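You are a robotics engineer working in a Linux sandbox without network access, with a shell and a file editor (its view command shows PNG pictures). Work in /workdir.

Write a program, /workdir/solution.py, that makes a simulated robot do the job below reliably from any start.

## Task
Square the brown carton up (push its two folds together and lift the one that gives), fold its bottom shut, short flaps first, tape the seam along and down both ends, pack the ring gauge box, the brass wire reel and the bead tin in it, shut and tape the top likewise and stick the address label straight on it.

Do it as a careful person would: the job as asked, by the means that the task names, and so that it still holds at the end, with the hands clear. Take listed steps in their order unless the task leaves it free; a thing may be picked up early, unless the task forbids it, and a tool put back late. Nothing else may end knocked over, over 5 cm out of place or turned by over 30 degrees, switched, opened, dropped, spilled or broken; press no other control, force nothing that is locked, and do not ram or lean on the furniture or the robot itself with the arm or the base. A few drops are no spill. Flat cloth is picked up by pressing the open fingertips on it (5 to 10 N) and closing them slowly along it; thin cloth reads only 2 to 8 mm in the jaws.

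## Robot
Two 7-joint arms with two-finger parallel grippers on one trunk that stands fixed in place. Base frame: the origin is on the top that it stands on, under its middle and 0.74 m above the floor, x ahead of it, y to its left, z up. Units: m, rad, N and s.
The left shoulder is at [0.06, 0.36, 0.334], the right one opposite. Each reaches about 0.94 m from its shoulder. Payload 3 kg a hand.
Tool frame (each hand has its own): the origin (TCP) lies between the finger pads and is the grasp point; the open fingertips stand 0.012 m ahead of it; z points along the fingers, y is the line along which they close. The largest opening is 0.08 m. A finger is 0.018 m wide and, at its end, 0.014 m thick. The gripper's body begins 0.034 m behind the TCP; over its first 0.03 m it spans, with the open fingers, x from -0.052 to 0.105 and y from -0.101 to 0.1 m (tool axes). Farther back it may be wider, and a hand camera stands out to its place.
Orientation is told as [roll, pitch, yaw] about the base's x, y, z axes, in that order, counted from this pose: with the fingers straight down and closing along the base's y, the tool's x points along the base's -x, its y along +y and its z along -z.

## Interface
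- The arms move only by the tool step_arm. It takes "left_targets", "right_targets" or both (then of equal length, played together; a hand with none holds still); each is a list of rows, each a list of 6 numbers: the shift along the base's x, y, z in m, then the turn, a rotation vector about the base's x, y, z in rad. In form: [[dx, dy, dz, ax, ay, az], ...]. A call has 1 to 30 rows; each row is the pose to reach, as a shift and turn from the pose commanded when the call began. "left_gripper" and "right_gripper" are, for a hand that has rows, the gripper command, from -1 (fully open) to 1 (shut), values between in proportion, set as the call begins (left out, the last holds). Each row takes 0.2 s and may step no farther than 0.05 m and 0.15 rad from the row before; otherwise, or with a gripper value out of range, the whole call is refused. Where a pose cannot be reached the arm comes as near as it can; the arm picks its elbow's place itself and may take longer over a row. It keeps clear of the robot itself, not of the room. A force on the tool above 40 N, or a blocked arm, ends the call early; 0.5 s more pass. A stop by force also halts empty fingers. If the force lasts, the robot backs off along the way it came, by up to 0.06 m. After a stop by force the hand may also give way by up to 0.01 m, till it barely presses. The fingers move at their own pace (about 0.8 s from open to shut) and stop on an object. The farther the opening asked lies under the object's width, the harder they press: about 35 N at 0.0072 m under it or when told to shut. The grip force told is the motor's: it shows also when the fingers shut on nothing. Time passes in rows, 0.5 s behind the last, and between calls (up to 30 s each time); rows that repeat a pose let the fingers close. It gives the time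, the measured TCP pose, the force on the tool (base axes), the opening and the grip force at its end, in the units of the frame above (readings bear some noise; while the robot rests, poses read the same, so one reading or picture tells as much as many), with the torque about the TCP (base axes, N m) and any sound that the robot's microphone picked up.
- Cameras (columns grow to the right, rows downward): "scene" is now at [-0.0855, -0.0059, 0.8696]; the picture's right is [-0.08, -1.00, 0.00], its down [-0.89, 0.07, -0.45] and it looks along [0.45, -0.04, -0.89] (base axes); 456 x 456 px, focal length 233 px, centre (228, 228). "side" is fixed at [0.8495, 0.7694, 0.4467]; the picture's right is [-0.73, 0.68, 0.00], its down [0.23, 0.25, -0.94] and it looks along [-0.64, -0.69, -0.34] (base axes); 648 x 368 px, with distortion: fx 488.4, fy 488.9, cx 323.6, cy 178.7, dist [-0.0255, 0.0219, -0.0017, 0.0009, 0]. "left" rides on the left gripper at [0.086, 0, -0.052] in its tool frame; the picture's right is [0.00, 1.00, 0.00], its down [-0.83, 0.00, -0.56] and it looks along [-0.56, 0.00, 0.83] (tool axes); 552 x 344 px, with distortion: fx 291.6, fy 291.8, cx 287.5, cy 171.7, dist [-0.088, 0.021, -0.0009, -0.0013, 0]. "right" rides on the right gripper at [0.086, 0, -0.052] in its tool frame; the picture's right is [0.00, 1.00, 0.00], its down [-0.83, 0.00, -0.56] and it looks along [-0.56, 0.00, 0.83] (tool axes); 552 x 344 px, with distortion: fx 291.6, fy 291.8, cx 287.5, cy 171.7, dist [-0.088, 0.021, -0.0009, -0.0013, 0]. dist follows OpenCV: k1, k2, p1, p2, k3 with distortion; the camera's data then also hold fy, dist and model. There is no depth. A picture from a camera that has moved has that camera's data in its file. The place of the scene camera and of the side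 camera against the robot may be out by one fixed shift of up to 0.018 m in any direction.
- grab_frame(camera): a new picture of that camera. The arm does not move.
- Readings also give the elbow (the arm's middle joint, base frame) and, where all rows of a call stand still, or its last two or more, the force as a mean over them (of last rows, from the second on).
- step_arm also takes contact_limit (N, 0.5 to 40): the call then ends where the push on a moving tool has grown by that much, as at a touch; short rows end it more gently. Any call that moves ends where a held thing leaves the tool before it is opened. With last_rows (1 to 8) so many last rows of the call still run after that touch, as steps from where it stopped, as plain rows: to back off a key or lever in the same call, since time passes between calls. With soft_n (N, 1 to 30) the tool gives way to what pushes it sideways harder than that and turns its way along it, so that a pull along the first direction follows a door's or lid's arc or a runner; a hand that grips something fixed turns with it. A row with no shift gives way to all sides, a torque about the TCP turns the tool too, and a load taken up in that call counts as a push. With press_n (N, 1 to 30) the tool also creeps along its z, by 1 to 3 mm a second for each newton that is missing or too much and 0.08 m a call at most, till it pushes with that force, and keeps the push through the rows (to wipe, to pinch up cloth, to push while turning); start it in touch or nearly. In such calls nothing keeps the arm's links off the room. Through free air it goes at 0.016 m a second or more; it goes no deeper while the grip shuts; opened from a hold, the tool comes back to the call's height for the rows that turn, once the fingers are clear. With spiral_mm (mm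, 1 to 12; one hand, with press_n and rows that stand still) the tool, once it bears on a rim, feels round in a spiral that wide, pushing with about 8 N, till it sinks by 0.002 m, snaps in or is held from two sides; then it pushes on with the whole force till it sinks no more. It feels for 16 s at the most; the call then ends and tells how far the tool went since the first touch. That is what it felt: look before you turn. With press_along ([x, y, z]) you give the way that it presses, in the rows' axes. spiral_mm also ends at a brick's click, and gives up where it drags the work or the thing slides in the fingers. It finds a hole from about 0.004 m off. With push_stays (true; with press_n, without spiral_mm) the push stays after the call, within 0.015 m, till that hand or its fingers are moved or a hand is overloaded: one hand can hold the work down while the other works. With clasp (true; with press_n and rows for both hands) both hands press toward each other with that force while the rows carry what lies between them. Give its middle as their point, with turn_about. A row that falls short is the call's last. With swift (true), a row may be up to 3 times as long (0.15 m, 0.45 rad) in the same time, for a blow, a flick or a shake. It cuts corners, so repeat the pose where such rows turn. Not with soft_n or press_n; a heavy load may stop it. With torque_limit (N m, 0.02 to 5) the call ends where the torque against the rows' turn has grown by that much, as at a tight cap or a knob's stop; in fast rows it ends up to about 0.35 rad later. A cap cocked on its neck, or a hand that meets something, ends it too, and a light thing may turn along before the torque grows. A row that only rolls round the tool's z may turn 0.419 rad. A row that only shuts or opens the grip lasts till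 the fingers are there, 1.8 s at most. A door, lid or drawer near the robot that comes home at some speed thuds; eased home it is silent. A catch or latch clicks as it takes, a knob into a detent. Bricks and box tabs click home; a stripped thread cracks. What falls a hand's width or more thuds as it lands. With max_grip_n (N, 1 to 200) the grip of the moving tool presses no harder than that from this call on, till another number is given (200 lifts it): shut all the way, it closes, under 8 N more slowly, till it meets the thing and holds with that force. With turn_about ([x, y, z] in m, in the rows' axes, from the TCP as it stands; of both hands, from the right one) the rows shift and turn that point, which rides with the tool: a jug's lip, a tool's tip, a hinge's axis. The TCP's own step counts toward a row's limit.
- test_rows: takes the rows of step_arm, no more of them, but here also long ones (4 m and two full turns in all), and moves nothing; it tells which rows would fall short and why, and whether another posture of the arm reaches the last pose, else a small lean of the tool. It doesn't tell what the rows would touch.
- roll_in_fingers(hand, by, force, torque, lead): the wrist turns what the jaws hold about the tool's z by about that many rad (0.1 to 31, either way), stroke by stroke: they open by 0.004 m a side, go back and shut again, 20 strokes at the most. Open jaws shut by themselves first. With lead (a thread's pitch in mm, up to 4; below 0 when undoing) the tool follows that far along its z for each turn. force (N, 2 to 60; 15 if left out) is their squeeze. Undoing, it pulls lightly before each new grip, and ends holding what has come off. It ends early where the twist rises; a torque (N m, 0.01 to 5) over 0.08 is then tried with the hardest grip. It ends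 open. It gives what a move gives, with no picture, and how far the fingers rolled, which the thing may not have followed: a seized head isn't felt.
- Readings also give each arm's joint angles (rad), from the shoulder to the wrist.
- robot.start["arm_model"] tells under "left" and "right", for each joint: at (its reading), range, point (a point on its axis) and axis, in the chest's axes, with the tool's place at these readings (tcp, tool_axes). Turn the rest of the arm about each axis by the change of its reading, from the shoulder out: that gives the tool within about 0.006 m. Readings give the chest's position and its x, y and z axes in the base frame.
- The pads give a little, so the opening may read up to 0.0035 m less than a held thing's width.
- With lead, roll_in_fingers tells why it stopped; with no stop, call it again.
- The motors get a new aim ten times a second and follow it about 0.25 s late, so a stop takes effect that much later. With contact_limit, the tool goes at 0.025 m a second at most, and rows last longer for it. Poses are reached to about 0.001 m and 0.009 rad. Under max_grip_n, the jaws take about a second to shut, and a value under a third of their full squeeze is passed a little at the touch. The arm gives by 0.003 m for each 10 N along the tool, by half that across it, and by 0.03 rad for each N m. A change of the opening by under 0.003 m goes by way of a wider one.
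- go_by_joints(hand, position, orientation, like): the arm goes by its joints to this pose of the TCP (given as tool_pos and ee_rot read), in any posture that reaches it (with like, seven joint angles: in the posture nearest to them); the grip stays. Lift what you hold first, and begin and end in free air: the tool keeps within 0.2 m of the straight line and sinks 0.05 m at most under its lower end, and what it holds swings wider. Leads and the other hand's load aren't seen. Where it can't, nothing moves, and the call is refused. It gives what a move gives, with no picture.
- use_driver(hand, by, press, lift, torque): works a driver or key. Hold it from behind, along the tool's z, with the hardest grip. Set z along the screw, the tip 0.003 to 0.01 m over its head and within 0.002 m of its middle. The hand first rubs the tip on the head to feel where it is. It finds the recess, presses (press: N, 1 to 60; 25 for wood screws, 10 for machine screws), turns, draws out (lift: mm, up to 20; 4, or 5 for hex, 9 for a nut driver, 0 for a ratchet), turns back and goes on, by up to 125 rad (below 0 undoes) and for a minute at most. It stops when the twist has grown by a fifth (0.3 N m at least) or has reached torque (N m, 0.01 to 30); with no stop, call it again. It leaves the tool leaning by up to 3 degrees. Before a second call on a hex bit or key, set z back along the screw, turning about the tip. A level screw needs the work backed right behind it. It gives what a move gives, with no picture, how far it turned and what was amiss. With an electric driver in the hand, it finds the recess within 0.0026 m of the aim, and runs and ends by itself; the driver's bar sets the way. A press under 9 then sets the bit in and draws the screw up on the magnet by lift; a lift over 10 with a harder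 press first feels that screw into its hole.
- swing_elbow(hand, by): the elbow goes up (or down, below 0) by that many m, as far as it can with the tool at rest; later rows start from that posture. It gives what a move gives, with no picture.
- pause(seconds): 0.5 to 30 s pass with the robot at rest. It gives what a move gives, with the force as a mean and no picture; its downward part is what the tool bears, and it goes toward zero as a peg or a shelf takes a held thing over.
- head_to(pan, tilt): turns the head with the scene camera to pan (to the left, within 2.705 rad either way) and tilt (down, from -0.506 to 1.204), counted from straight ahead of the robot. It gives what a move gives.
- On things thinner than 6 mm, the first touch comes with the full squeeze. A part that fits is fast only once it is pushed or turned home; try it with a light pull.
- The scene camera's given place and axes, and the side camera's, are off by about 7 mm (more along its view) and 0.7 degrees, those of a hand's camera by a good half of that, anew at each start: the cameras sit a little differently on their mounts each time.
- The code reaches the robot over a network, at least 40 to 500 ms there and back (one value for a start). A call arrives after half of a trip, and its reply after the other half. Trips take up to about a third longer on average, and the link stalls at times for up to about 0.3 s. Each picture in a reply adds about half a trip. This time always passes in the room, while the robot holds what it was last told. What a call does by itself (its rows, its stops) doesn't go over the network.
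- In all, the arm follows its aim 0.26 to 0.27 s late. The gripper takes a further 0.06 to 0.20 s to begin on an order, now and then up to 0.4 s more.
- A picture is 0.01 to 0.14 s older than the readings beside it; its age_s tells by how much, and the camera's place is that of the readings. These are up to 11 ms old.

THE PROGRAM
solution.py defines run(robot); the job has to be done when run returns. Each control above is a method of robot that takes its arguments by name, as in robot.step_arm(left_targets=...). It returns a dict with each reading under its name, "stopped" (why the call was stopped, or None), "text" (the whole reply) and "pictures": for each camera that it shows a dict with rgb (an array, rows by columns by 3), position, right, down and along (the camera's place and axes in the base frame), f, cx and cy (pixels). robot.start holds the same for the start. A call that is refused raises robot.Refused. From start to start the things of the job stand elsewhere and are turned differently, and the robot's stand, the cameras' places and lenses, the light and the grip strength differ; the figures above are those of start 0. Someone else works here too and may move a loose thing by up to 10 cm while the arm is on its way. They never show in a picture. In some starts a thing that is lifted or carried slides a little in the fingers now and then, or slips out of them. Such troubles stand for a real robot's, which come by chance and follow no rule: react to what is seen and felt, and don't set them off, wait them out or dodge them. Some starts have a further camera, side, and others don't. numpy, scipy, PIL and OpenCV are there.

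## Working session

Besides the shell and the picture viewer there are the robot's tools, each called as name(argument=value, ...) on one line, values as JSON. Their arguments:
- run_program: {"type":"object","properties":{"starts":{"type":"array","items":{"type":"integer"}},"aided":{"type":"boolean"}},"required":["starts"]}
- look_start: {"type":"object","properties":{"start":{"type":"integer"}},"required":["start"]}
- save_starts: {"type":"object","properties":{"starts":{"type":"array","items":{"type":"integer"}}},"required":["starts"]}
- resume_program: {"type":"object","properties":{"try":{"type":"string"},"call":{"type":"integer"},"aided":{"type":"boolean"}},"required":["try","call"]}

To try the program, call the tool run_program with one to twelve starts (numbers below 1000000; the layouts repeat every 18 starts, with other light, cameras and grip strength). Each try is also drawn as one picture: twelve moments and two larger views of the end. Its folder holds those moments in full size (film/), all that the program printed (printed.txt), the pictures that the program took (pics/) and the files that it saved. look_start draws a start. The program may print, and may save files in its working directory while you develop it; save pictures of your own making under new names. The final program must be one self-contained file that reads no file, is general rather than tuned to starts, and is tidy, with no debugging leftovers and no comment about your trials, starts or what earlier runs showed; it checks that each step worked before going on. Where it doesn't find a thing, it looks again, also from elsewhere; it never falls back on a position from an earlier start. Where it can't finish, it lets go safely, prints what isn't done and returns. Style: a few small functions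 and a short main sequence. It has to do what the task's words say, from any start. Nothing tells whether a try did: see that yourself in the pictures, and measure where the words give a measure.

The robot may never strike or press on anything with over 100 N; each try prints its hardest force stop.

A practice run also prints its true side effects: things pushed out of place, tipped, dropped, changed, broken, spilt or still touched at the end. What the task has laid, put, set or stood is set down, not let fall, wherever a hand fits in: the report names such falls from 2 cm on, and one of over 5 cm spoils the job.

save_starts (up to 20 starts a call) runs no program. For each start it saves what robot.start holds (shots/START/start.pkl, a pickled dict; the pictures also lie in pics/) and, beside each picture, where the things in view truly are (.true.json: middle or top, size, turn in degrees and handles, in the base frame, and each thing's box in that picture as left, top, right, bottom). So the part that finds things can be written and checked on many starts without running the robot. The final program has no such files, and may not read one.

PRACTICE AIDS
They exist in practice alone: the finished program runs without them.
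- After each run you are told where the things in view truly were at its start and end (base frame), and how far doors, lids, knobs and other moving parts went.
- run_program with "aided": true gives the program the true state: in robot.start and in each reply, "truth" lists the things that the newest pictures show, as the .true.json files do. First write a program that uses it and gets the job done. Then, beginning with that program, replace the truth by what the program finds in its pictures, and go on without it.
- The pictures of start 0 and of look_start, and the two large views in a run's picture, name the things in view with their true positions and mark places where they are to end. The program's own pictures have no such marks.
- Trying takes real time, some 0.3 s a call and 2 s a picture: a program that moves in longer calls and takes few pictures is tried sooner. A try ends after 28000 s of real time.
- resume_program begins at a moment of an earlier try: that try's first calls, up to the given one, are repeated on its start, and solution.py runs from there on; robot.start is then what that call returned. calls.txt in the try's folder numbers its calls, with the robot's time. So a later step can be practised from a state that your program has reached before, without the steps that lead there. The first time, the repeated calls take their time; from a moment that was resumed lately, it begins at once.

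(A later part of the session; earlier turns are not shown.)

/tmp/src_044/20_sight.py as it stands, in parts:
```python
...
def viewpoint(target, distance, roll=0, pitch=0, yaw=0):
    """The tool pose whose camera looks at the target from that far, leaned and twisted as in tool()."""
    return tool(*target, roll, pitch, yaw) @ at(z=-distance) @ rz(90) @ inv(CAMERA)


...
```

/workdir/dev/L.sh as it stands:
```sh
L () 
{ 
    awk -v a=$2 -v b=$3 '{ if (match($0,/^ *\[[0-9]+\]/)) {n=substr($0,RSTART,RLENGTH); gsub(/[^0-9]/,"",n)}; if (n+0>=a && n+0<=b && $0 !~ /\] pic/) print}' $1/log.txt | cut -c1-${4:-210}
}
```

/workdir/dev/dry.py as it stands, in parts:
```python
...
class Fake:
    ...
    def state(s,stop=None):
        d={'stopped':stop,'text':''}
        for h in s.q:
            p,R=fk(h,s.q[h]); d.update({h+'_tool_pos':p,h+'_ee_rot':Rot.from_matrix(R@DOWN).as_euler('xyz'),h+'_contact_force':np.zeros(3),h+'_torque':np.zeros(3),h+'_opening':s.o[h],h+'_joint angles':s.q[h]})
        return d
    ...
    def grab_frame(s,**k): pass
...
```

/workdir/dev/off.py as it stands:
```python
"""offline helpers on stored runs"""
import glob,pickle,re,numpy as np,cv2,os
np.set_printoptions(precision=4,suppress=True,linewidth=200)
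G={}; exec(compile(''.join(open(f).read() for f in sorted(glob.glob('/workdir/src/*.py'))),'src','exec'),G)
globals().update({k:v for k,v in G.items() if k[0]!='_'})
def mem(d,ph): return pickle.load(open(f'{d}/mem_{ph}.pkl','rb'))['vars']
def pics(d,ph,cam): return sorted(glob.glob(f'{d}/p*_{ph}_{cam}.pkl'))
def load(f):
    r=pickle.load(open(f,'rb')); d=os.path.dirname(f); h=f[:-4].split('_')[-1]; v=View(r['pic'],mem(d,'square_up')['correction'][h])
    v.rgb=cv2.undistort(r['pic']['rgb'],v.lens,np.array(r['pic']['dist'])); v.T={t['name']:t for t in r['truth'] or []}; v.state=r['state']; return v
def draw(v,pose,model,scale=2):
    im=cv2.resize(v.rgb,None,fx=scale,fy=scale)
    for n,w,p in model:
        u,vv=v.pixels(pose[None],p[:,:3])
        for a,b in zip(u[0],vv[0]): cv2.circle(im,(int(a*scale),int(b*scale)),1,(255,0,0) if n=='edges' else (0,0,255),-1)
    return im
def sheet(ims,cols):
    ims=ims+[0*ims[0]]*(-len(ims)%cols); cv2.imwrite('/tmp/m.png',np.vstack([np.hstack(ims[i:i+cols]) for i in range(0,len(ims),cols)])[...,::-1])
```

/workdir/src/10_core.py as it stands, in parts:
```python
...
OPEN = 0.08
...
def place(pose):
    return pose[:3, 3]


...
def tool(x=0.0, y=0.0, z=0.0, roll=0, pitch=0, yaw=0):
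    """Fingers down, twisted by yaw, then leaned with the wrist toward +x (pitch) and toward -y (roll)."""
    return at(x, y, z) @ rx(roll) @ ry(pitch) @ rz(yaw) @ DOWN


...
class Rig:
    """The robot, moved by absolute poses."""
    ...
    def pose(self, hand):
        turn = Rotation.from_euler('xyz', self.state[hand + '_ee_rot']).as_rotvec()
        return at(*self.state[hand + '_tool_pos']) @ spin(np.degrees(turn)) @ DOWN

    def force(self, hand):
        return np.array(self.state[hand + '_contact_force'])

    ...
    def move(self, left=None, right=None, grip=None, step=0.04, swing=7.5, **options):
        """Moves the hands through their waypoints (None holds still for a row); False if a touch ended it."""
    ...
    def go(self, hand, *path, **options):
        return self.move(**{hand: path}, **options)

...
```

View /tmp/m.png

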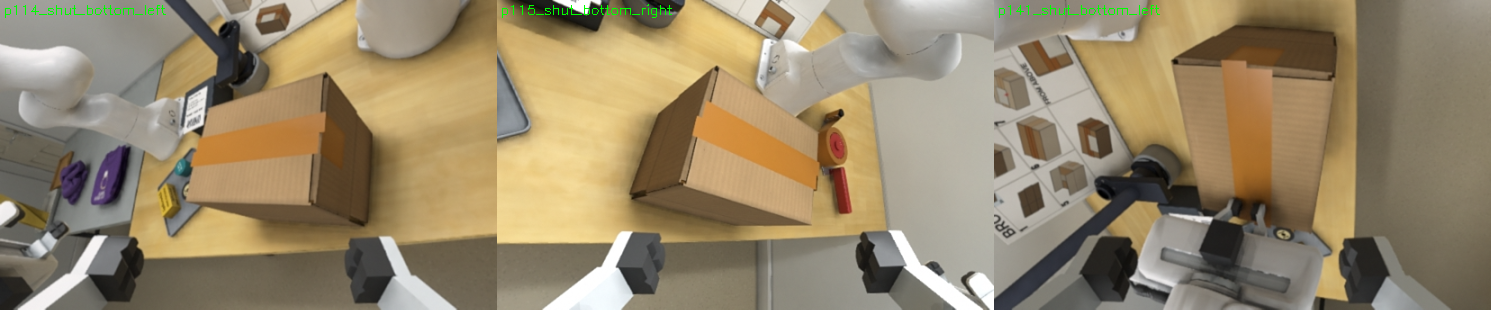

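```bash
cd /workdir/runs; . ../dev/L.sh; cat ../dev/stroke.py; for s in 79 74 71; do python ../dev/stroke.py 046_start$s 2>&1 | tr ';' '\n' | sed -n '1p;11,19p' | cut -c1-110; done; L 046_start79 96 103 190
```

```text
from off import *; import aid,sys
for d in sys.argv[1:]:
    d=glob.glob(f'../runs/{d}')[0]; t={n+1:r for n,nm,r in aid.load_tape(d+'/tape.pkl')}; L=open(d+'/log.txt').read().split('\n'); on=False; rows=[]
    for l in L:
        if l.startswith('-- tape_seam'): on=True; rows=[]
        m=re.match(r'\[(\d+)\] st(\d+) L',l)
        if on and m: rows.append((int(m[1]),m[2]))
        if on and '] tape_seam' in l:
            on=False; c=eval(l[l.rindex('(['):]); box=at(*c[0][:2])@rz(c[1]-90); print(d[8:],'true',c)
            for n,k in rows[2:-1]:
                r=t[n]; rig=Rig.__new__(Rig); rig.state=r; P=inv(box)@rig.pose('left')@inv(ON_ROLLER); R=P@inv(GUN_UPRIGHT); F=box[:3,:3].T@rig.force('left')+[0,0,4]
                print(f" {n} r{k} x{P[0,3]*1e3:.0f} y{P[1,3]*1e3:.0f} z{(P[2,3]-c[0][2]-.009)*1e3:.0f} lean{np.degrees(np.arctan2(R[2,1],R[1,1])):.0f} Fy{F[1]:.1f} Fz{F[2]:.1f} o{r['left_opening']*1e3:.1f} {r.get('heard','')}".replace(', ','+').replace("'",""),end=';')
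            print()
046_start79 true ([0.302, 0.131, 0.171], 80.0)
 96 r12 x6 y-120 z-6 lean62 Fy-0.0 Fz0.1 o22.0 
 97 r28 x7 y-97 z-70 lean61 Fy-4.3 Fz0.5 o25.7 
 98 r30 x7 y-125 z-65 lean29 Fy-6.7 Fz5.5 o24.8 
 99 r10 x9 y-128 z-63 lean24 Fy-12.8 Fz16.1 o25.3 
 100 r4 x8 y-154 z-71 lean25 Fy-0.5 Fz0.0 o22.5 

046_start74 true ([0.305, 0.133, 0.171], 78.0)
 96 r12 x-1 y-121 z-6 lean62 Fy-0.4 Fz-0.3 o22.0 
 97 r28 x2 y-113 z-72 lean59 Fy-8.8 Fz1.1 o22.3 rip+rip
 98 r30 x2 y-129 z-67 lean29 Fy-5.8 Fz5.1 o22.1 
 99 r8 x1 y-133 z-66 lean24 Fy-12.1 Fz11.3 o22.1 
 100 r3 x2 y-155 z-70 lean25 Fy0.0 Fz0.0 o22.1 

046_start74 true ([0.309, 0.13, 0.008], 80.0)
 254 r24 x2 y118 z83 lean-34 Fy7.3 Fz-1.0 o22.1 snap+rip+rip
 255 r13 x0 y105 z104 lean-36 Fy1.1 Fz-0.3 o21.9 
046_start71 true ([0.307, 0.129, 0.171], 79.0)
 96 r12 x-0 y-121 z-6 lean62 Fy-0.2 Fz-0.2 o22.0 
 97 r28 x0 y-114 z-72 lean60 Fy-9.3 Fz0.3 o22.5 rip+rip
 98 r30 x-2 y-131 z-67 lean29 Fy-7.7 Fz4.3 o22.3 
 99 r8 x-0 y-135 z-65 lean24 Fy-12.7 Fz12.4 o22.3 
 100 r3 x-1 y-154 z-70 lean25 Fy0.2 Fz0.7 o22.3 

046_start71 true ([0.315, 0.144, 0.008], 79.0)
 255 r24 x1 y120 z82 lean-34 Fy7.3 Fz-0.6 o22.1 snap+rip+rip
 256 r14 x1 y108 z104 lean-36 Fy-0.9 Fz-0.1 o21.9 
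[96] st12 L p=[0.2665 -0.1359 0.2899] F=[1.0 -0.2 -3.9] T=[-0.3 -0.0 -0.0] o=0.022 q=[0.4 1.1 0.9 1.2 0.2 2.2 -1.0]  
[97] st28 L p=[0.2702 -0.1102 0.2292] F=[-1.4 -4.1 -3.5] T=[-0.8 0.2 0.0] o=0.0257 q=[0.3 1.1 0.9 1.3 0.1 2.1 -1.2]  
[98] st30 L p=[0.2787 -0.0549 0.2927] F=[-0.6 -6.7 1.5] T=[-0.4 0.1 0.1] o=0.0248 q=[-0.1 0.9 1.2 1.7 0.1 1.9 -1.6]  
[99] st10 L p=[0.2808 -0.0414 0.2998] F=[-1.8 -12.7 12.1] T=[-0.5 0.2 0.1] o=0.0253 q=[-0.2 0.8 1.2 1.8 0.1 1.9 -1.7]  
[100] st4 L p=[0.2764 -0.0708 0.2915] F=[-0.1 -0.5 -4.0] T=[-0.2 0.0 -0.0] o=0.0225 q=[-0.0 0.9 1.2 1.7 0.1 1.9 -1.7]  
[101] st17 L p=[0.4425 0.362 0.4058] F=[0.1 -0.3 -2.9] T=[-0.1 0.0 0.0] o=0.0219 q=[-1.1 0.9 1.6 1.7 -0.3 2.5 -2.4]  heard: snap
[102] st13 R p=[0.469 -0.1472 0.3272] F=[0.4 -0.2 0.8] T=[0.0 0.0 0.0] o=0.0802 q=[-0.4 -0.4 0.8 2.4 0.3 1.1 0.4]  
   [103] tape_seam backb=90 frontb=90 frontt=1 leftb=90 leftt=0 leftW=88 rightb=90 rightW=88 tin/-148 ([0.377, 0.118, 0.127], 80.0, 90) ([0.302, 0.131, 0.171], 80.0)
-- return_gun
```

```bash
cd /workdir
cat src/10_core.py src/20_sight.py > solution.py; cat >> solution.py <<'E'
import pickle
def run(robot):
    np.set_printoptions(precision=3, suppress=True)
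    rig = Rig(robot); T = {t['name']: t for t in robot.start['truth']}
    def show(tag, h):
        t = {t['name']: t for c in ('scene', 'side') for t in robot.grab_frame(camera=c)['truth']}
        print(tag, place(rig.pose(h)), rig.force(h), rig.state['stopped'] and rig.state['stopped'][:40], [(n, t[n]['centre'], t[n]['yaw']) for n in ('carton leaflet', 'label feeder', 'picking tray') if n in t])
    rig.move([tool(0.48, 0.3, 0.4)], [tool(0.4, -0.3, 0.4)], grip=OPEN)
    for i, (h, tg, kw) in enumerate([('left', (0.35, 0.25, 0), dict(pitch=5)), ('right', (0.35, -0.45, 0), dict(pitch=5))]):
        rig.go(h, viewpoint(tg, 0.6, **kw)); pickle.dump({'pic': robot.grab_frame(camera=h)['pictures'][h]}, open(f'v{i}.pkl', 'wb'))
    rig.move([tool(0.48, 0.3, 0.4)], [tool(0.36, -0.25, 0.3)], grip=0)
    f = T['label feeder']['centre']; l = T['carton leaflet']['centre']
    rig.go('left', tool(f[0] + 0.1, f[1], 0.2, yaw=0, pitch=10), tool(f[0] + 0.1, f[1], 0.045, pitch=30))
    show('before', 'left')
    rig.go('left', tool(f[0] + 0.04, f[1], 0.045, pitch=30), step=0.002, contact_limit=15); show('feeder', 'left')
    rig.go('left', tool(f[0] + 0.12, f[1], 0.05, pitch=30), tool(0.48, 0.3, 0.4))
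    rig.go('right', tool(l[0] - 0.14, l[1], 0.2), tool(l[0] - 0.14, l[1], 0.025, pitch=-10))
    rig.go('right', tool(l[0] - 0.06, l[1], 0.025, pitch=-10), step=0.002, contact_limit=15); show('leaflet', 'right')
    rig.go('right', tool(l[0] - 0.14, l[1], 0.025, pitch=-10), tool(l[0] - 0.14, l[1], 0.3))
E
```

```text
(no output)
```

run_program(starts=[3], aided=true)

```text
start 3: the program ran to its end; ended at 36 s after 19 calls; force stops 0; side effects: none; picture: runs/047_start3/film.png
truly, at the start (base frame, m): ring gauge box middle [0.057, 0.128, 0.019], turned 179.0 degrees; brown carton inside top [0.051, -0.185, 0.079], turned -90.0 degrees; brass wire reel middle [0.101, 0.212, 0.017], turned 179.0 degrees; bead tin middle [0.015, 0.214, 0.018], turned 179.0 degrees; address label middle [0.27, 0.08, 0.075], turned -90.0 degrees; carton leaflet middle [0.516, -0.26, 0.133], turned -90.0 degrees; label feeder middle [0.296, 0.08, 0.038], turned -90.0 degrees; brown carton back top flap middle [0.185, -0.335, 0.011], turned to 0.0 degrees (shut 90.0, open 0.0)
truly, at the end (base frame, m): brown carton middle [0.096, -0.185, 0.002], turned -90.0 degrees; ring gauge box middle [0.057, 0.128, 0.019], turned 179.0 degrees; brown carton inside top [0.051, -0.185, 0.079], turned -90.0 degrees; brass wire reel middle [0.101, 0.212, 0.017], turned 179.0 degrees; bead tin middle [0.015, 0.214, 0.018], turned 179.0 degrees; address label middle [0.269, 0.08, 0.075], turned -90.0 degrees; carton leaflet middle [0.558, -0.258, 0.133], turned -90.0 degrees; brown carton back top flap middle [0.185, -0.335, 0.011], turned to 0.0 degrees (shut 90.0, open 0.0); brown carton front top flap middle [0.185, -0.185, 0.002], turned to 0.0 degrees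 (shut 90.0, open 0.0); brown carton left top flap middle [0.181, -0.155, 0.008], turned to 0.0 degrees (shut 90.0, open 0.0); brown carton back wall middle [0.096, -0.335, 0.011], turned to 178.0 degrees (shut 90.0, open 0.0); brown carton left wall middle [0.096, -0.155, 0.008], turned to 2.0 degrees (shut 90.0, open 0.0); label feeder middle [0.295, 0.08, 0.038], turned -90.0 degrees
truly, parts that move: brown carton back top flap turns from 90 (shut) to 0 (open) degrees: 0 at the start, 0 to 0 on the way, 0 at the end; brown carton front top flap turns from 90 (shut) to 0 (open) degrees: 0 at the start, 0 to 0 on the way, 0 at the end; brown carton left top flap turns from 90 (shut) to 0 (open) degrees: 0 at the start, 0 to 0 on the way, 0 at the end; brown carton back wall turns from 90 (shut) to 0 (open) degrees: 178 at the start, 178 to 178 on the way, 178 at the end; brown carton left wall turns from 90 (shut) to 0 (open) degrees: 2 at the start, 2 to 2 on the way, 2 at the end; brown carton left bottom flap turns from 90 (shut) to 0 (open) degrees: 0 at the start, 0 to 0 on the way, 0 at the end; brown carton front bottom flap turns from 90 (shut) to 0 (open) degrees: 0 at the start, 0 to 0 on the way, 0 at the end; brown carton back bottom flap turns from 90 (shut) to 0 (open) degrees: 0 at the start, 0 to 0 on the way, 0 at the end
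before [0.394 0.081 0.046] [ 0.8 -0.3 -0.1] None [('carton leaflet', [0.516, -0.26, 0.133], -90.0), ('label feeder', [0.296, 0.08, 0.038], -90.0), ('picking tray', [0.058, 0.173, 0.006], 179.0)]
feeder [0.368 0.079 0.046] [0.1 0.1 0. ] stopped in row 19 (left hand): the force [('carton leaflet', [0.516, -0.26, 0.133], -90.0), ('label feeder', [0.295, 0.08, 0.038], -90.0), ('picking tray', [0.058, 0.173, 0.006], 179.0)]
leaflet [ 0.456 -0.259  0.025] [-1.1  0.2  0. ] None [('carton leaflet', [0.558, -0.258, 0.133], -90.0), ('label feeder', [0.295, 0.08, 0.038], -90.0)]
```

```bash
cd /workdir; wc -l src/*; ls dev runs | head -100
```

```text
  236 src/10_core.py
  124 src/20_sight.py
  187 src/25_things.py
   92 src/30_square.py
  183 src/40_shut.py
   66 src/50_turn.py
  105 src/60_pack.py
   43 src/70_label.py
   44 src/90_main.py
 1080 total
dev:
L.sh
__pycache__
aid.py
box.py
calib.py
crop.py
data.py
dry.py
drypack.py
ev.py
ev2.py
ev3.py
fit.py
geo.py
kin.py
lib.py
mk.py
mont.py
off.py
opt1.py
opt2.py
pk.py
sight.py
stroke.py
vis.py

runs:
002_start0
003_start0
004_start0
005_start0
006_start0
007_start0
008_start7
009_start7
010_start7
011_start7
012_start7
013_start7
014_start7
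015_start7
016_start7
017_start7
018_start7
019_start7
020_start7
021_start7
022_start7
023_start7
024_start7
025_start7
026_start7
027_start13
027_start7
028_start13
028_start7
029_start7
030_start7
031_start7
032_start7
033_start7
034_start7
035_start7
036_start7
037_start7
038_start7
039_start7
040_start18
040_start19
040_start21
040_start22
040_start23
040_start24
040_start27
040_start29
040_start30
040_start31
040_start34
041_start36
041_start38
041_start42
041_start45
041_start47
041_start48
041_start49
041_start52
042_start54
042_start55
042_start56
042_start60
042_start63
042_start65
042_start66
042_start67
043_start52
043_start65
043_start66
044_start56
044_start60
```

```bash
cd /workdir; cat src/10_core.py src/20_sight.py
```

```text
"""Squares a flat carton up, shuts and tapes its bottom, packs it, shuts and tapes its top and labels it.

Poses are 4 x 4 matrices in the base frame; lengths are in m and angles in degrees.
"""
from collections import namedtuple

import cv2
import numpy as np
from scipy.spatial.transform import Rotation

LONG, WIDE, WALL, FLAP, CARD, TAPE = 0.21, 0.15, 0.101, 0.075, 0.004, 0.048
FLAP_TIP = WALL / 2 + FLAP
UPSIDE_DOWN, UPRIGHT = FLAP + WALL + 0.001, CARD + WALL
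SPLAY = -76
X, Y, Z = np.eye(3)
DOWN = np.diag([-1.0, 1.0, -1.0, 1.0])
SIDE = {'left': 1, 'right': -1}
SHOULDER = {'left': np.array([0.06, 0.36, 0.334]), 'right': np.array([0.06, -0.36, 0.334])}
ITEMS = {'ring gauge box': (0.085, 0.045, 0.03), 'bead tin': (0.047, 0.047, 0.028), 'brass wire reel': (0.05, 0.05, 0.026)}
OPEN = 0.08
PARK_JOINTS = [-0.06, -0.38, 0.06, 2.48, 0.02, 1.05, -0.02]

# The standing carton: the height of its upper creases, and how far its front, back and short flaps are folded in.
Carton = namedtuple('Carton', 'rim front back short taped', defaults=[False])


class Trouble(Exception):
    """A step did not work."""


def require(condition, message):
    if not condition:
        raise Trouble(message)


# ---------------------------------------------------------------- geometry

def sin(angle):
    return np.sin(np.radians(angle))


def cos(angle):
    return np.cos(np.radians(angle))


def at(x=0.0, y=0.0, z=0.0):
    pose = np.eye(4)
    pose[:3, 3] = x, y, z
    return pose


def spin(vector):
    """The turn by a rotation vector given in degrees."""
    pose = np.eye(4)
    pose[:3, :3] = Rotation.from_rotvec(np.radians(vector)).as_matrix()
    return pose


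def rx(angle):
    return spin(angle * X)


def ry(angle):
    return spin(angle * Y)


def rz(angle):
    return spin(angle * Z)


def inv(pose):
    return np.linalg.inv(pose)


def place(pose):
    return pose[:3, 3]


def heading(pose):
    return np.degrees(np.arctan2(pose[1, 0], pose[0, 0]))


def apart(a, b):
    """Distance and angle between two poses."""
    turn = Rotation.from_matrix(a[:3, :3].T @ b[:3, :3]).magnitude()
    return np.linalg.norm(place(a) - place(b)), np.degrees(turn)


def tool(x=0.0, y=0.0, z=0.0, roll=0, pitch=0, yaw=0):
    """Fingers down, twisted by yaw, then leaned with the wrist toward +x (pitch) and toward -y (roll)."""
    return at(x, y, z) @ rx(roll) @ ry(pitch) @ rz(yaw) @ DOWN


def raised(pose, height):
    return at(z=height) @ pose


def backed(pose, distance):
    return pose @ at(z=-distance)


def touching(point, normal, turn, opening=0.0):
    """The tool pose, turned as given, whose fingertips touch a plane at that point."""
    side = np.clip(-6 * turn[:3, :3].T @ normal, -1, 1)
    return at(*point) @ turn @ at(-0.009 * side[0], -(0.014 + opening / 2) * side[1], -0.012)


def unwound(hand, pose):
    """Place, lean and twist of a tool pose; the twist is counted within the range of that hand's wrist."""
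    axis = np.cross(-Z, pose[:3, 2])
    lean = axis / max(np.linalg.norm(axis), 1e-9) * np.degrees(np.arccos(np.clip(-pose[2, 2], -1, 1)))
    middle = -70 * SIDE[hand]
    twist = (heading(spin(-lean) @ pose @ DOWN) - middle + 180) % 360 - 180 + middle
    return np.r_[place(pose), lean, twist]


def wound(vector):
    return at(*vector[:3]) @ spin(vector[3:6]) @ rz(vector[6]) @ DOWN


# ---------------------------------------------------------------- the robot

class Rig:
    """The robot, moved by absolute poses."""

    def __init__(self, robot):
        self.robot = robot
        self.state = robot.start
        self.correction = dict.fromkeys(SIDE, np.eye(4))
        self.things = {}
        self.held = {}
        self.taken = {}
        self.packed = set()

    def call(self, control, **arguments):
        self.state = getattr(self.robot, control)(**arguments)

    def pose(self, hand):
        turn = Rotation.from_euler('xyz', self.state[hand + '_ee_rot']).as_rotvec()
        return at(*self.state[hand + '_tool_pos']) @ spin(np.degrees(turn)) @ DOWN

    def force(self, hand):
        return np.array(self.state[hand + '_contact_force'])

    def opening(self, hand):
        return self.state[hand + '_opening']

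    def aim(self, hand):
        """The commanded pose: the measured one without what the arm gives under its load."""
        pose, force = self.pose(hand), self.force(hand)
        give = 0.00015 * (force + pose[:3, 2] * (force @ pose[:3, 2]))
        return at(*(place(pose) - give)) @ spin(-1.7 * np.array(self.state[hand + '_torque'])) @ at(*-place(pose)) @ pose

    def rows(self, paths, step, swing):
        """One call's rows toward the waypoints; those that it reaches are taken off the paths."""
        start = {hand: self.aim(hand) for hand in paths}
        last = {hand: unwound(hand, start[hand]) for hand in paths}
        rows = {hand: [] for hand in paths}
        count = 0
        while all(paths.values()):
            way = {hand: 0 * last[hand] if path[0] is None else unwound(hand, path[0]) - last[hand]
                   for hand, path in paths.items()}
            parts = 1 + int(max(max(np.linalg.norm(w[:3]) / step, (np.linalg.norm(w[3:6]) + abs(w[6])) / swing)
                                for w in way.values()))
            for _ in range(parts):
                ahead = {hand: wound(last[hand] + way[hand] / parts) for hand in paths}
                if count == 30 or any(apart(ahead[hand], start[hand])[1] > 160 for hand in paths):
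                    return rows, last
                count += 1
                for hand in paths:
                    last[hand] = last[hand] + way[hand] / parts
                    turn = Rotation.from_matrix(ahead[hand][:3, :3] @ start[hand][:3, :3].T).as_rotvec()
                    rows[hand].append(np.r_[place(ahead[hand]) - place(start[hand]), turn].tolist())
            for path in paths.values():
                path.pop(0)
        return rows, last

    def move(self, left=None, right=None, grip=None, step=0.04, swing=7.5, **options):
        """Moves the hands through their waypoints (None holds still for a row); False if a touch ended it."""
        paths = {hand: list(path) for hand, path in (('left', left), ('right', right)) if path is not None}
        longest = max(map(len, paths.values()))
        for path in paths.values():
            path += [None] * (longest - len(path))
        if grip is not None:
            openings = grip if isinstance(grip, dict) else dict.fromkeys(paths, grip)
            options.update({hand + '_gripper': 1 - 2 * opening / OPEN for hand, opening in openings.items()})
        while all(paths.values()):
            rows, ends = self.rows(paths, step, swing)
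            self.call('step_arm', **{hand + '_targets': rows[hand] for hand in rows}, **options)
            if self.state['stopped']:
                for hand in paths:
                    if 'left the tool' in self.state['stopped'] and f'{hand} hand' in self.state['stopped']:
                        self.held.pop(hand, None)
                require('as was asked' in self.state['stopped'], 'a move was ' + self.state['stopped'])
                return False
            for hand in paths:
                distance, angle = apart(self.pose(hand), wound(ends[hand]))
                require('press_n' in options or (distance < 0.012 and angle < 5), f'the {hand} hand fell short')
        return True

    def go(self, hand, *path, **options):
        return self.move(**{hand: path}, **options)

    def grip(self, hand, opening, **options):
        self.go(hand, *[None] * 5, grip=opening, **options)
        return self.opening(hand)

    def press(self, hand, force):
        """Presses down, and keeps pressing until that hand is moved."""
        self.go(hand, *[None] * 8, press_n=force, press_along=[0, 0, -1], push_stays=True)

    def posture(self, hand, pose, joints):
        """Goes to a pose nearby in the arm's posture nearest to these joint angles, in stages if need be."""
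        angles = Rotation.from_matrix((pose @ DOWN)[:3, :3]).as_euler('xyz')
        start = np.array(self.state[hand + '_joint angles'])
        for part in (1, 0.3, 0.5, 0.75, 1):
            try:
                self.call('go_by_joints', hand=hand, position=place(pose).tolist(), orientation=angles.tolist(),
                          like=(start + part * (joints - start)).tolist())
            except self.robot.Refused:
                continue
            if part == 1:
                return
        self.go(hand, pose)

    def park(self, *hands):
        poses = {hand: tool(0.48, 0.36 * SIDE[hand], 0.33) for hand in hands}
        self.move(**{hand: [pose] for hand, pose in poses.items()}, grip=OPEN)
        for hand in hands:
            if np.abs(np.subtract(self.state[hand + '_joint angles'], PARK_JOINTS)).max() > 0.25:
                self.posture(hand, poses[hand], PARK_JOINTS)

    def view(self, hand):
        return View(self.robot.grab_frame(camera=hand)['pictures'][hand], self.correction[hand])


# ---------------------------------------------------------------- sight
# A thing is found by laying a model of its edges and colours over the pictures of the hand cameras.

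CAMERA = at(0.086, 0, -0.052) @ ry(-34.2) @ rz(90)

# Ranges of log(red / green), log(green / blue) and log(green), counted from the table's colour.
COLOURS = {
    'wood': ((-0.06, 0.05), (-0.06, 0.2), (-0.45, 0.3)),
    'card': ((0.015, 0.22), (-0.18, 0.2), (-1.8, -0.15)),
    'tape': ((0.12, 0.6), (0.06, 1.2), (-1.5, 0.1)),
    'red': ((0.5, 3), (-0.7, -0.1), (-3, 0)),
    'teal': ((-3, -0.3), (-0.65, -0.3), (-1.5, 0.5)),
    'yellow': ((-0.1, 0.15), (0.15, 2), (-0.6, 0.5)),
    'cream': ((-0.16, 0), (-0.32, 0.05), (-0.6, 0.4)),
    'white': ((-0.25, -0.05), (-0.6, -0.3), (-0.1, 1)),
    'grey': ((-0.28, -0.08), (-0.6, -0.3), (-0.75, -0.1)),
    'dark': ((-0.4, -0.03), (-0.8, -0.25), (-4, -0.55)),
}


def viewpoint(target, distance, roll=0, pitch=0, yaw=0):
    """The tool pose whose camera looks at the target from that far, leaned and twisted as in tool()."""
    return tool(*target, roll, pitch, yaw) @ at(z=-distance) @ rz(90) @ inv(CAMERA)


class View:
    """An undistorted picture, with its camera's pose, its colours and its edges."""

    def __init__(self, picture, correction):
        self.pose = np.eye(4)
        self.pose[:3] = np.column_stack([picture[key] for key in ('right', 'down', 'along', 'position')])
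        self.pose = self.pose @ correction
        self.lens = np.array([[picture['f'], 0, picture['cx']], [0, picture.get('fy', picture['f']), picture['cy']], [0, 0, 1]])
        rgb = cv2.undistort(picture['rgb'], self.lens, np.array(picture.get('dist', [0.0] * 5)))
        rgb = cv2.GaussianBlur(rgb.astype(np.float32), (0, 0), 0.8)
        tone = np.log(rgb + 6) @ np.float32([[1, 0, 0], [-1, 1, 1], [0, -1, 0]])
        warm = tone[(cv2.inRange(tone, (0, 0.33, 0), (0.3, 0.85, 9)) > 0) & (rgb[..., 0] < 245)]
        require(len(warm) > 500, 'the table is not in the picture')
        wooden = warm @ [-1, 1, 0.5]
        table = np.median(warm[wooden > np.percentile(wooden, 60)], axis=0)
        self.tone = tone - table
        mixed = rgb @ np.float32([[2, 0, 0], [-2, 2, 1], [0, -2, 0]]) / np.exp(table[2])
        slope = cv2.Sobel(mixed, -1, 1, 0) + 1j * cv2.Sobel(mixed, -1, 0, 1)
        size = np.sqrt((np.abs(slope) ** 2).sum(axis=2)) + 1e-6
        twice = (slope ** 2).sum(axis=2) / size / (1.4 * cv2.GaussianBlur(size, (0, 0), 2.5) + 0.2)
        self.maps = {('edges', 0): np.dstack([twice.real, twice.imag]).astype(np.float32)}

    def map(self, name, blur):
        if (name, 0) not in self.maps:
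            low, high = np.float32(COLOURS[name]).T
            inside = np.minimum(self.tone - low, high - self.tone) / np.float32([0.04, 0.08, 0.2])
            self.maps[name, 0] = np.clip(0.5 + inside, 0, 1).prod(axis=2)
        if (name, blur) not in self.maps:
            self.maps[name, blur] = cv2.GaussianBlur(self.maps[name, 0], (0, 0), blur)
        return self.maps[name, blur]

    def pixels(self, poses, points):
        seen = np.float32(self.lens @ inv(self.pose)[:3] @ poses) @ np.float32(np.c_[points, np.ones(len(points))].T)
        depth = np.maximum(seen[:, 2], 0.01)
        return seen[:, 0] / depth, seen[:, 1] / depth

    def tones(self, pose, points):
        return cv2.remap(self.tone, *self.pixels(pose[None], np.array(points)), cv2.INTER_LINEAR)[0]

    def match(self, poses, part, blur):
        """For each pose, how much of a model's part the picture shows, from 0 to 1."""
        name, _, points = part
        u, v = self.pixels(poses, points[:, :3])
        found = cv2.remap(self.map(name, blur), u, v, cv2.INTER_LINEAR)
        if name == 'edges':
            du, dv = np.subtract(self.pixels(poses, points[:, :3] + 0.003 * points[:, 3:]), (u, v))
            found = (found[..., 0] * (dv * dv - du * du) - found[..., 1] * 2 * du * dv) / (du * du + dv * dv + 1e-9)
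        return found.mean(axis=1)


def rectangle(length, width, frame=np.eye(4)):
    return [place(frame @ at(x * length / 2, y * width / 2)) for x, y in ((1, 1), (-1, 1), (-1, -1), (1, -1), (1, 1))]


def circle(radius, frame=np.eye(4)):
    return [place(frame @ rz(angle) @ at(radius)) for angle in range(0, 361, 15)]


def edges(*lines, spacing=0.012, weight=1.5):
    """The part of a model that is made of edges along these polylines."""
    points = []
    for start, end in (pair for line in lines for pair in zip(np.array(line), np.array(line)[1:])):
        length = np.linalg.norm(end - start)
        count = max(1, round(length / spacing))
        points += [np.r_[start + (end - start) * (k + 0.5) / count, (end - start) / length] for k in range(count)]
    return 'edges', weight, np.array(points)


def patch(colour, *outlines, sizes=(0.3, 0.6, 0.85), weight=1.0):
    """The part of a model that has this colour: its outlines, shrunk or grown to these sizes."""
    rings = [np.mean(line[1:], axis=0) * (1 - size) + size * np.array(line) for line in outlines for size in sizes]
    around = sum(np.linalg.norm(np.diff(ring, axis=0), axis=1).sum() for ring in rings)
    return colour, weight, edges(*rings, spacing=around / 80)[2]


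def fit(views, model, guess, reach, tries=20000):
    """The pose within reach (x, y, z, turn, shear) of the guess that suits the views best, and how well (up to 1)."""
    def poses(steps):
        x, y, z, turn, shear = steps.T
        none = 0 * x
        moves = [[cos(turn + shear), -sin(turn), none, x], [sin(turn + shear), cos(turn), none, y],
                 [none, none, none + 1, z], [none, none, none, none + 1]]
        return guess @ middle @ np.moveaxis(moves, 2, 0) @ inv(middle)

    points = np.vstack([part[2][:, :3] for part in model])
    middle, radius = at(*points.mean(axis=0)), np.hypot(*points.std(axis=0)[:2])
    pixel = np.linalg.norm(place(guess @ middle) - place(views[0].pose)) / views[0].lens[0, 0]
    stride = pixel * np.array([1, 1, 1, 57 / radius, 57 / radius])
    random, reach = np.random.default_rng(0), np.array(reach)
    steps = random.uniform(-1, 1, (tries, 5)) * reach
    for blur, kept in zip(np.geomspace(min(9, radius / pixel / 4), 0.7, 11), (200, 150, 100, 70, 50, 30, 20, 10, 5, 3, 1)):
        trial = poses(steps)
        scores = sum(part[1] * view.match(trial, part, round(blur, 1)) for part in model for view in views)
        best = steps[np.argsort(-scores)[:kept]]
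        noise = random.normal(size=(800, 5)) * random.uniform(0.1, 1, (800, 1)) * stride * blur ** 1.3
        steps = np.clip(np.r_[best, best[random.integers(kept, size=800)] + noise], -reach, reach)
    return poses(best)[0], scores.max() / len(views) / sum(max(part[1], 0) for part in model)
```

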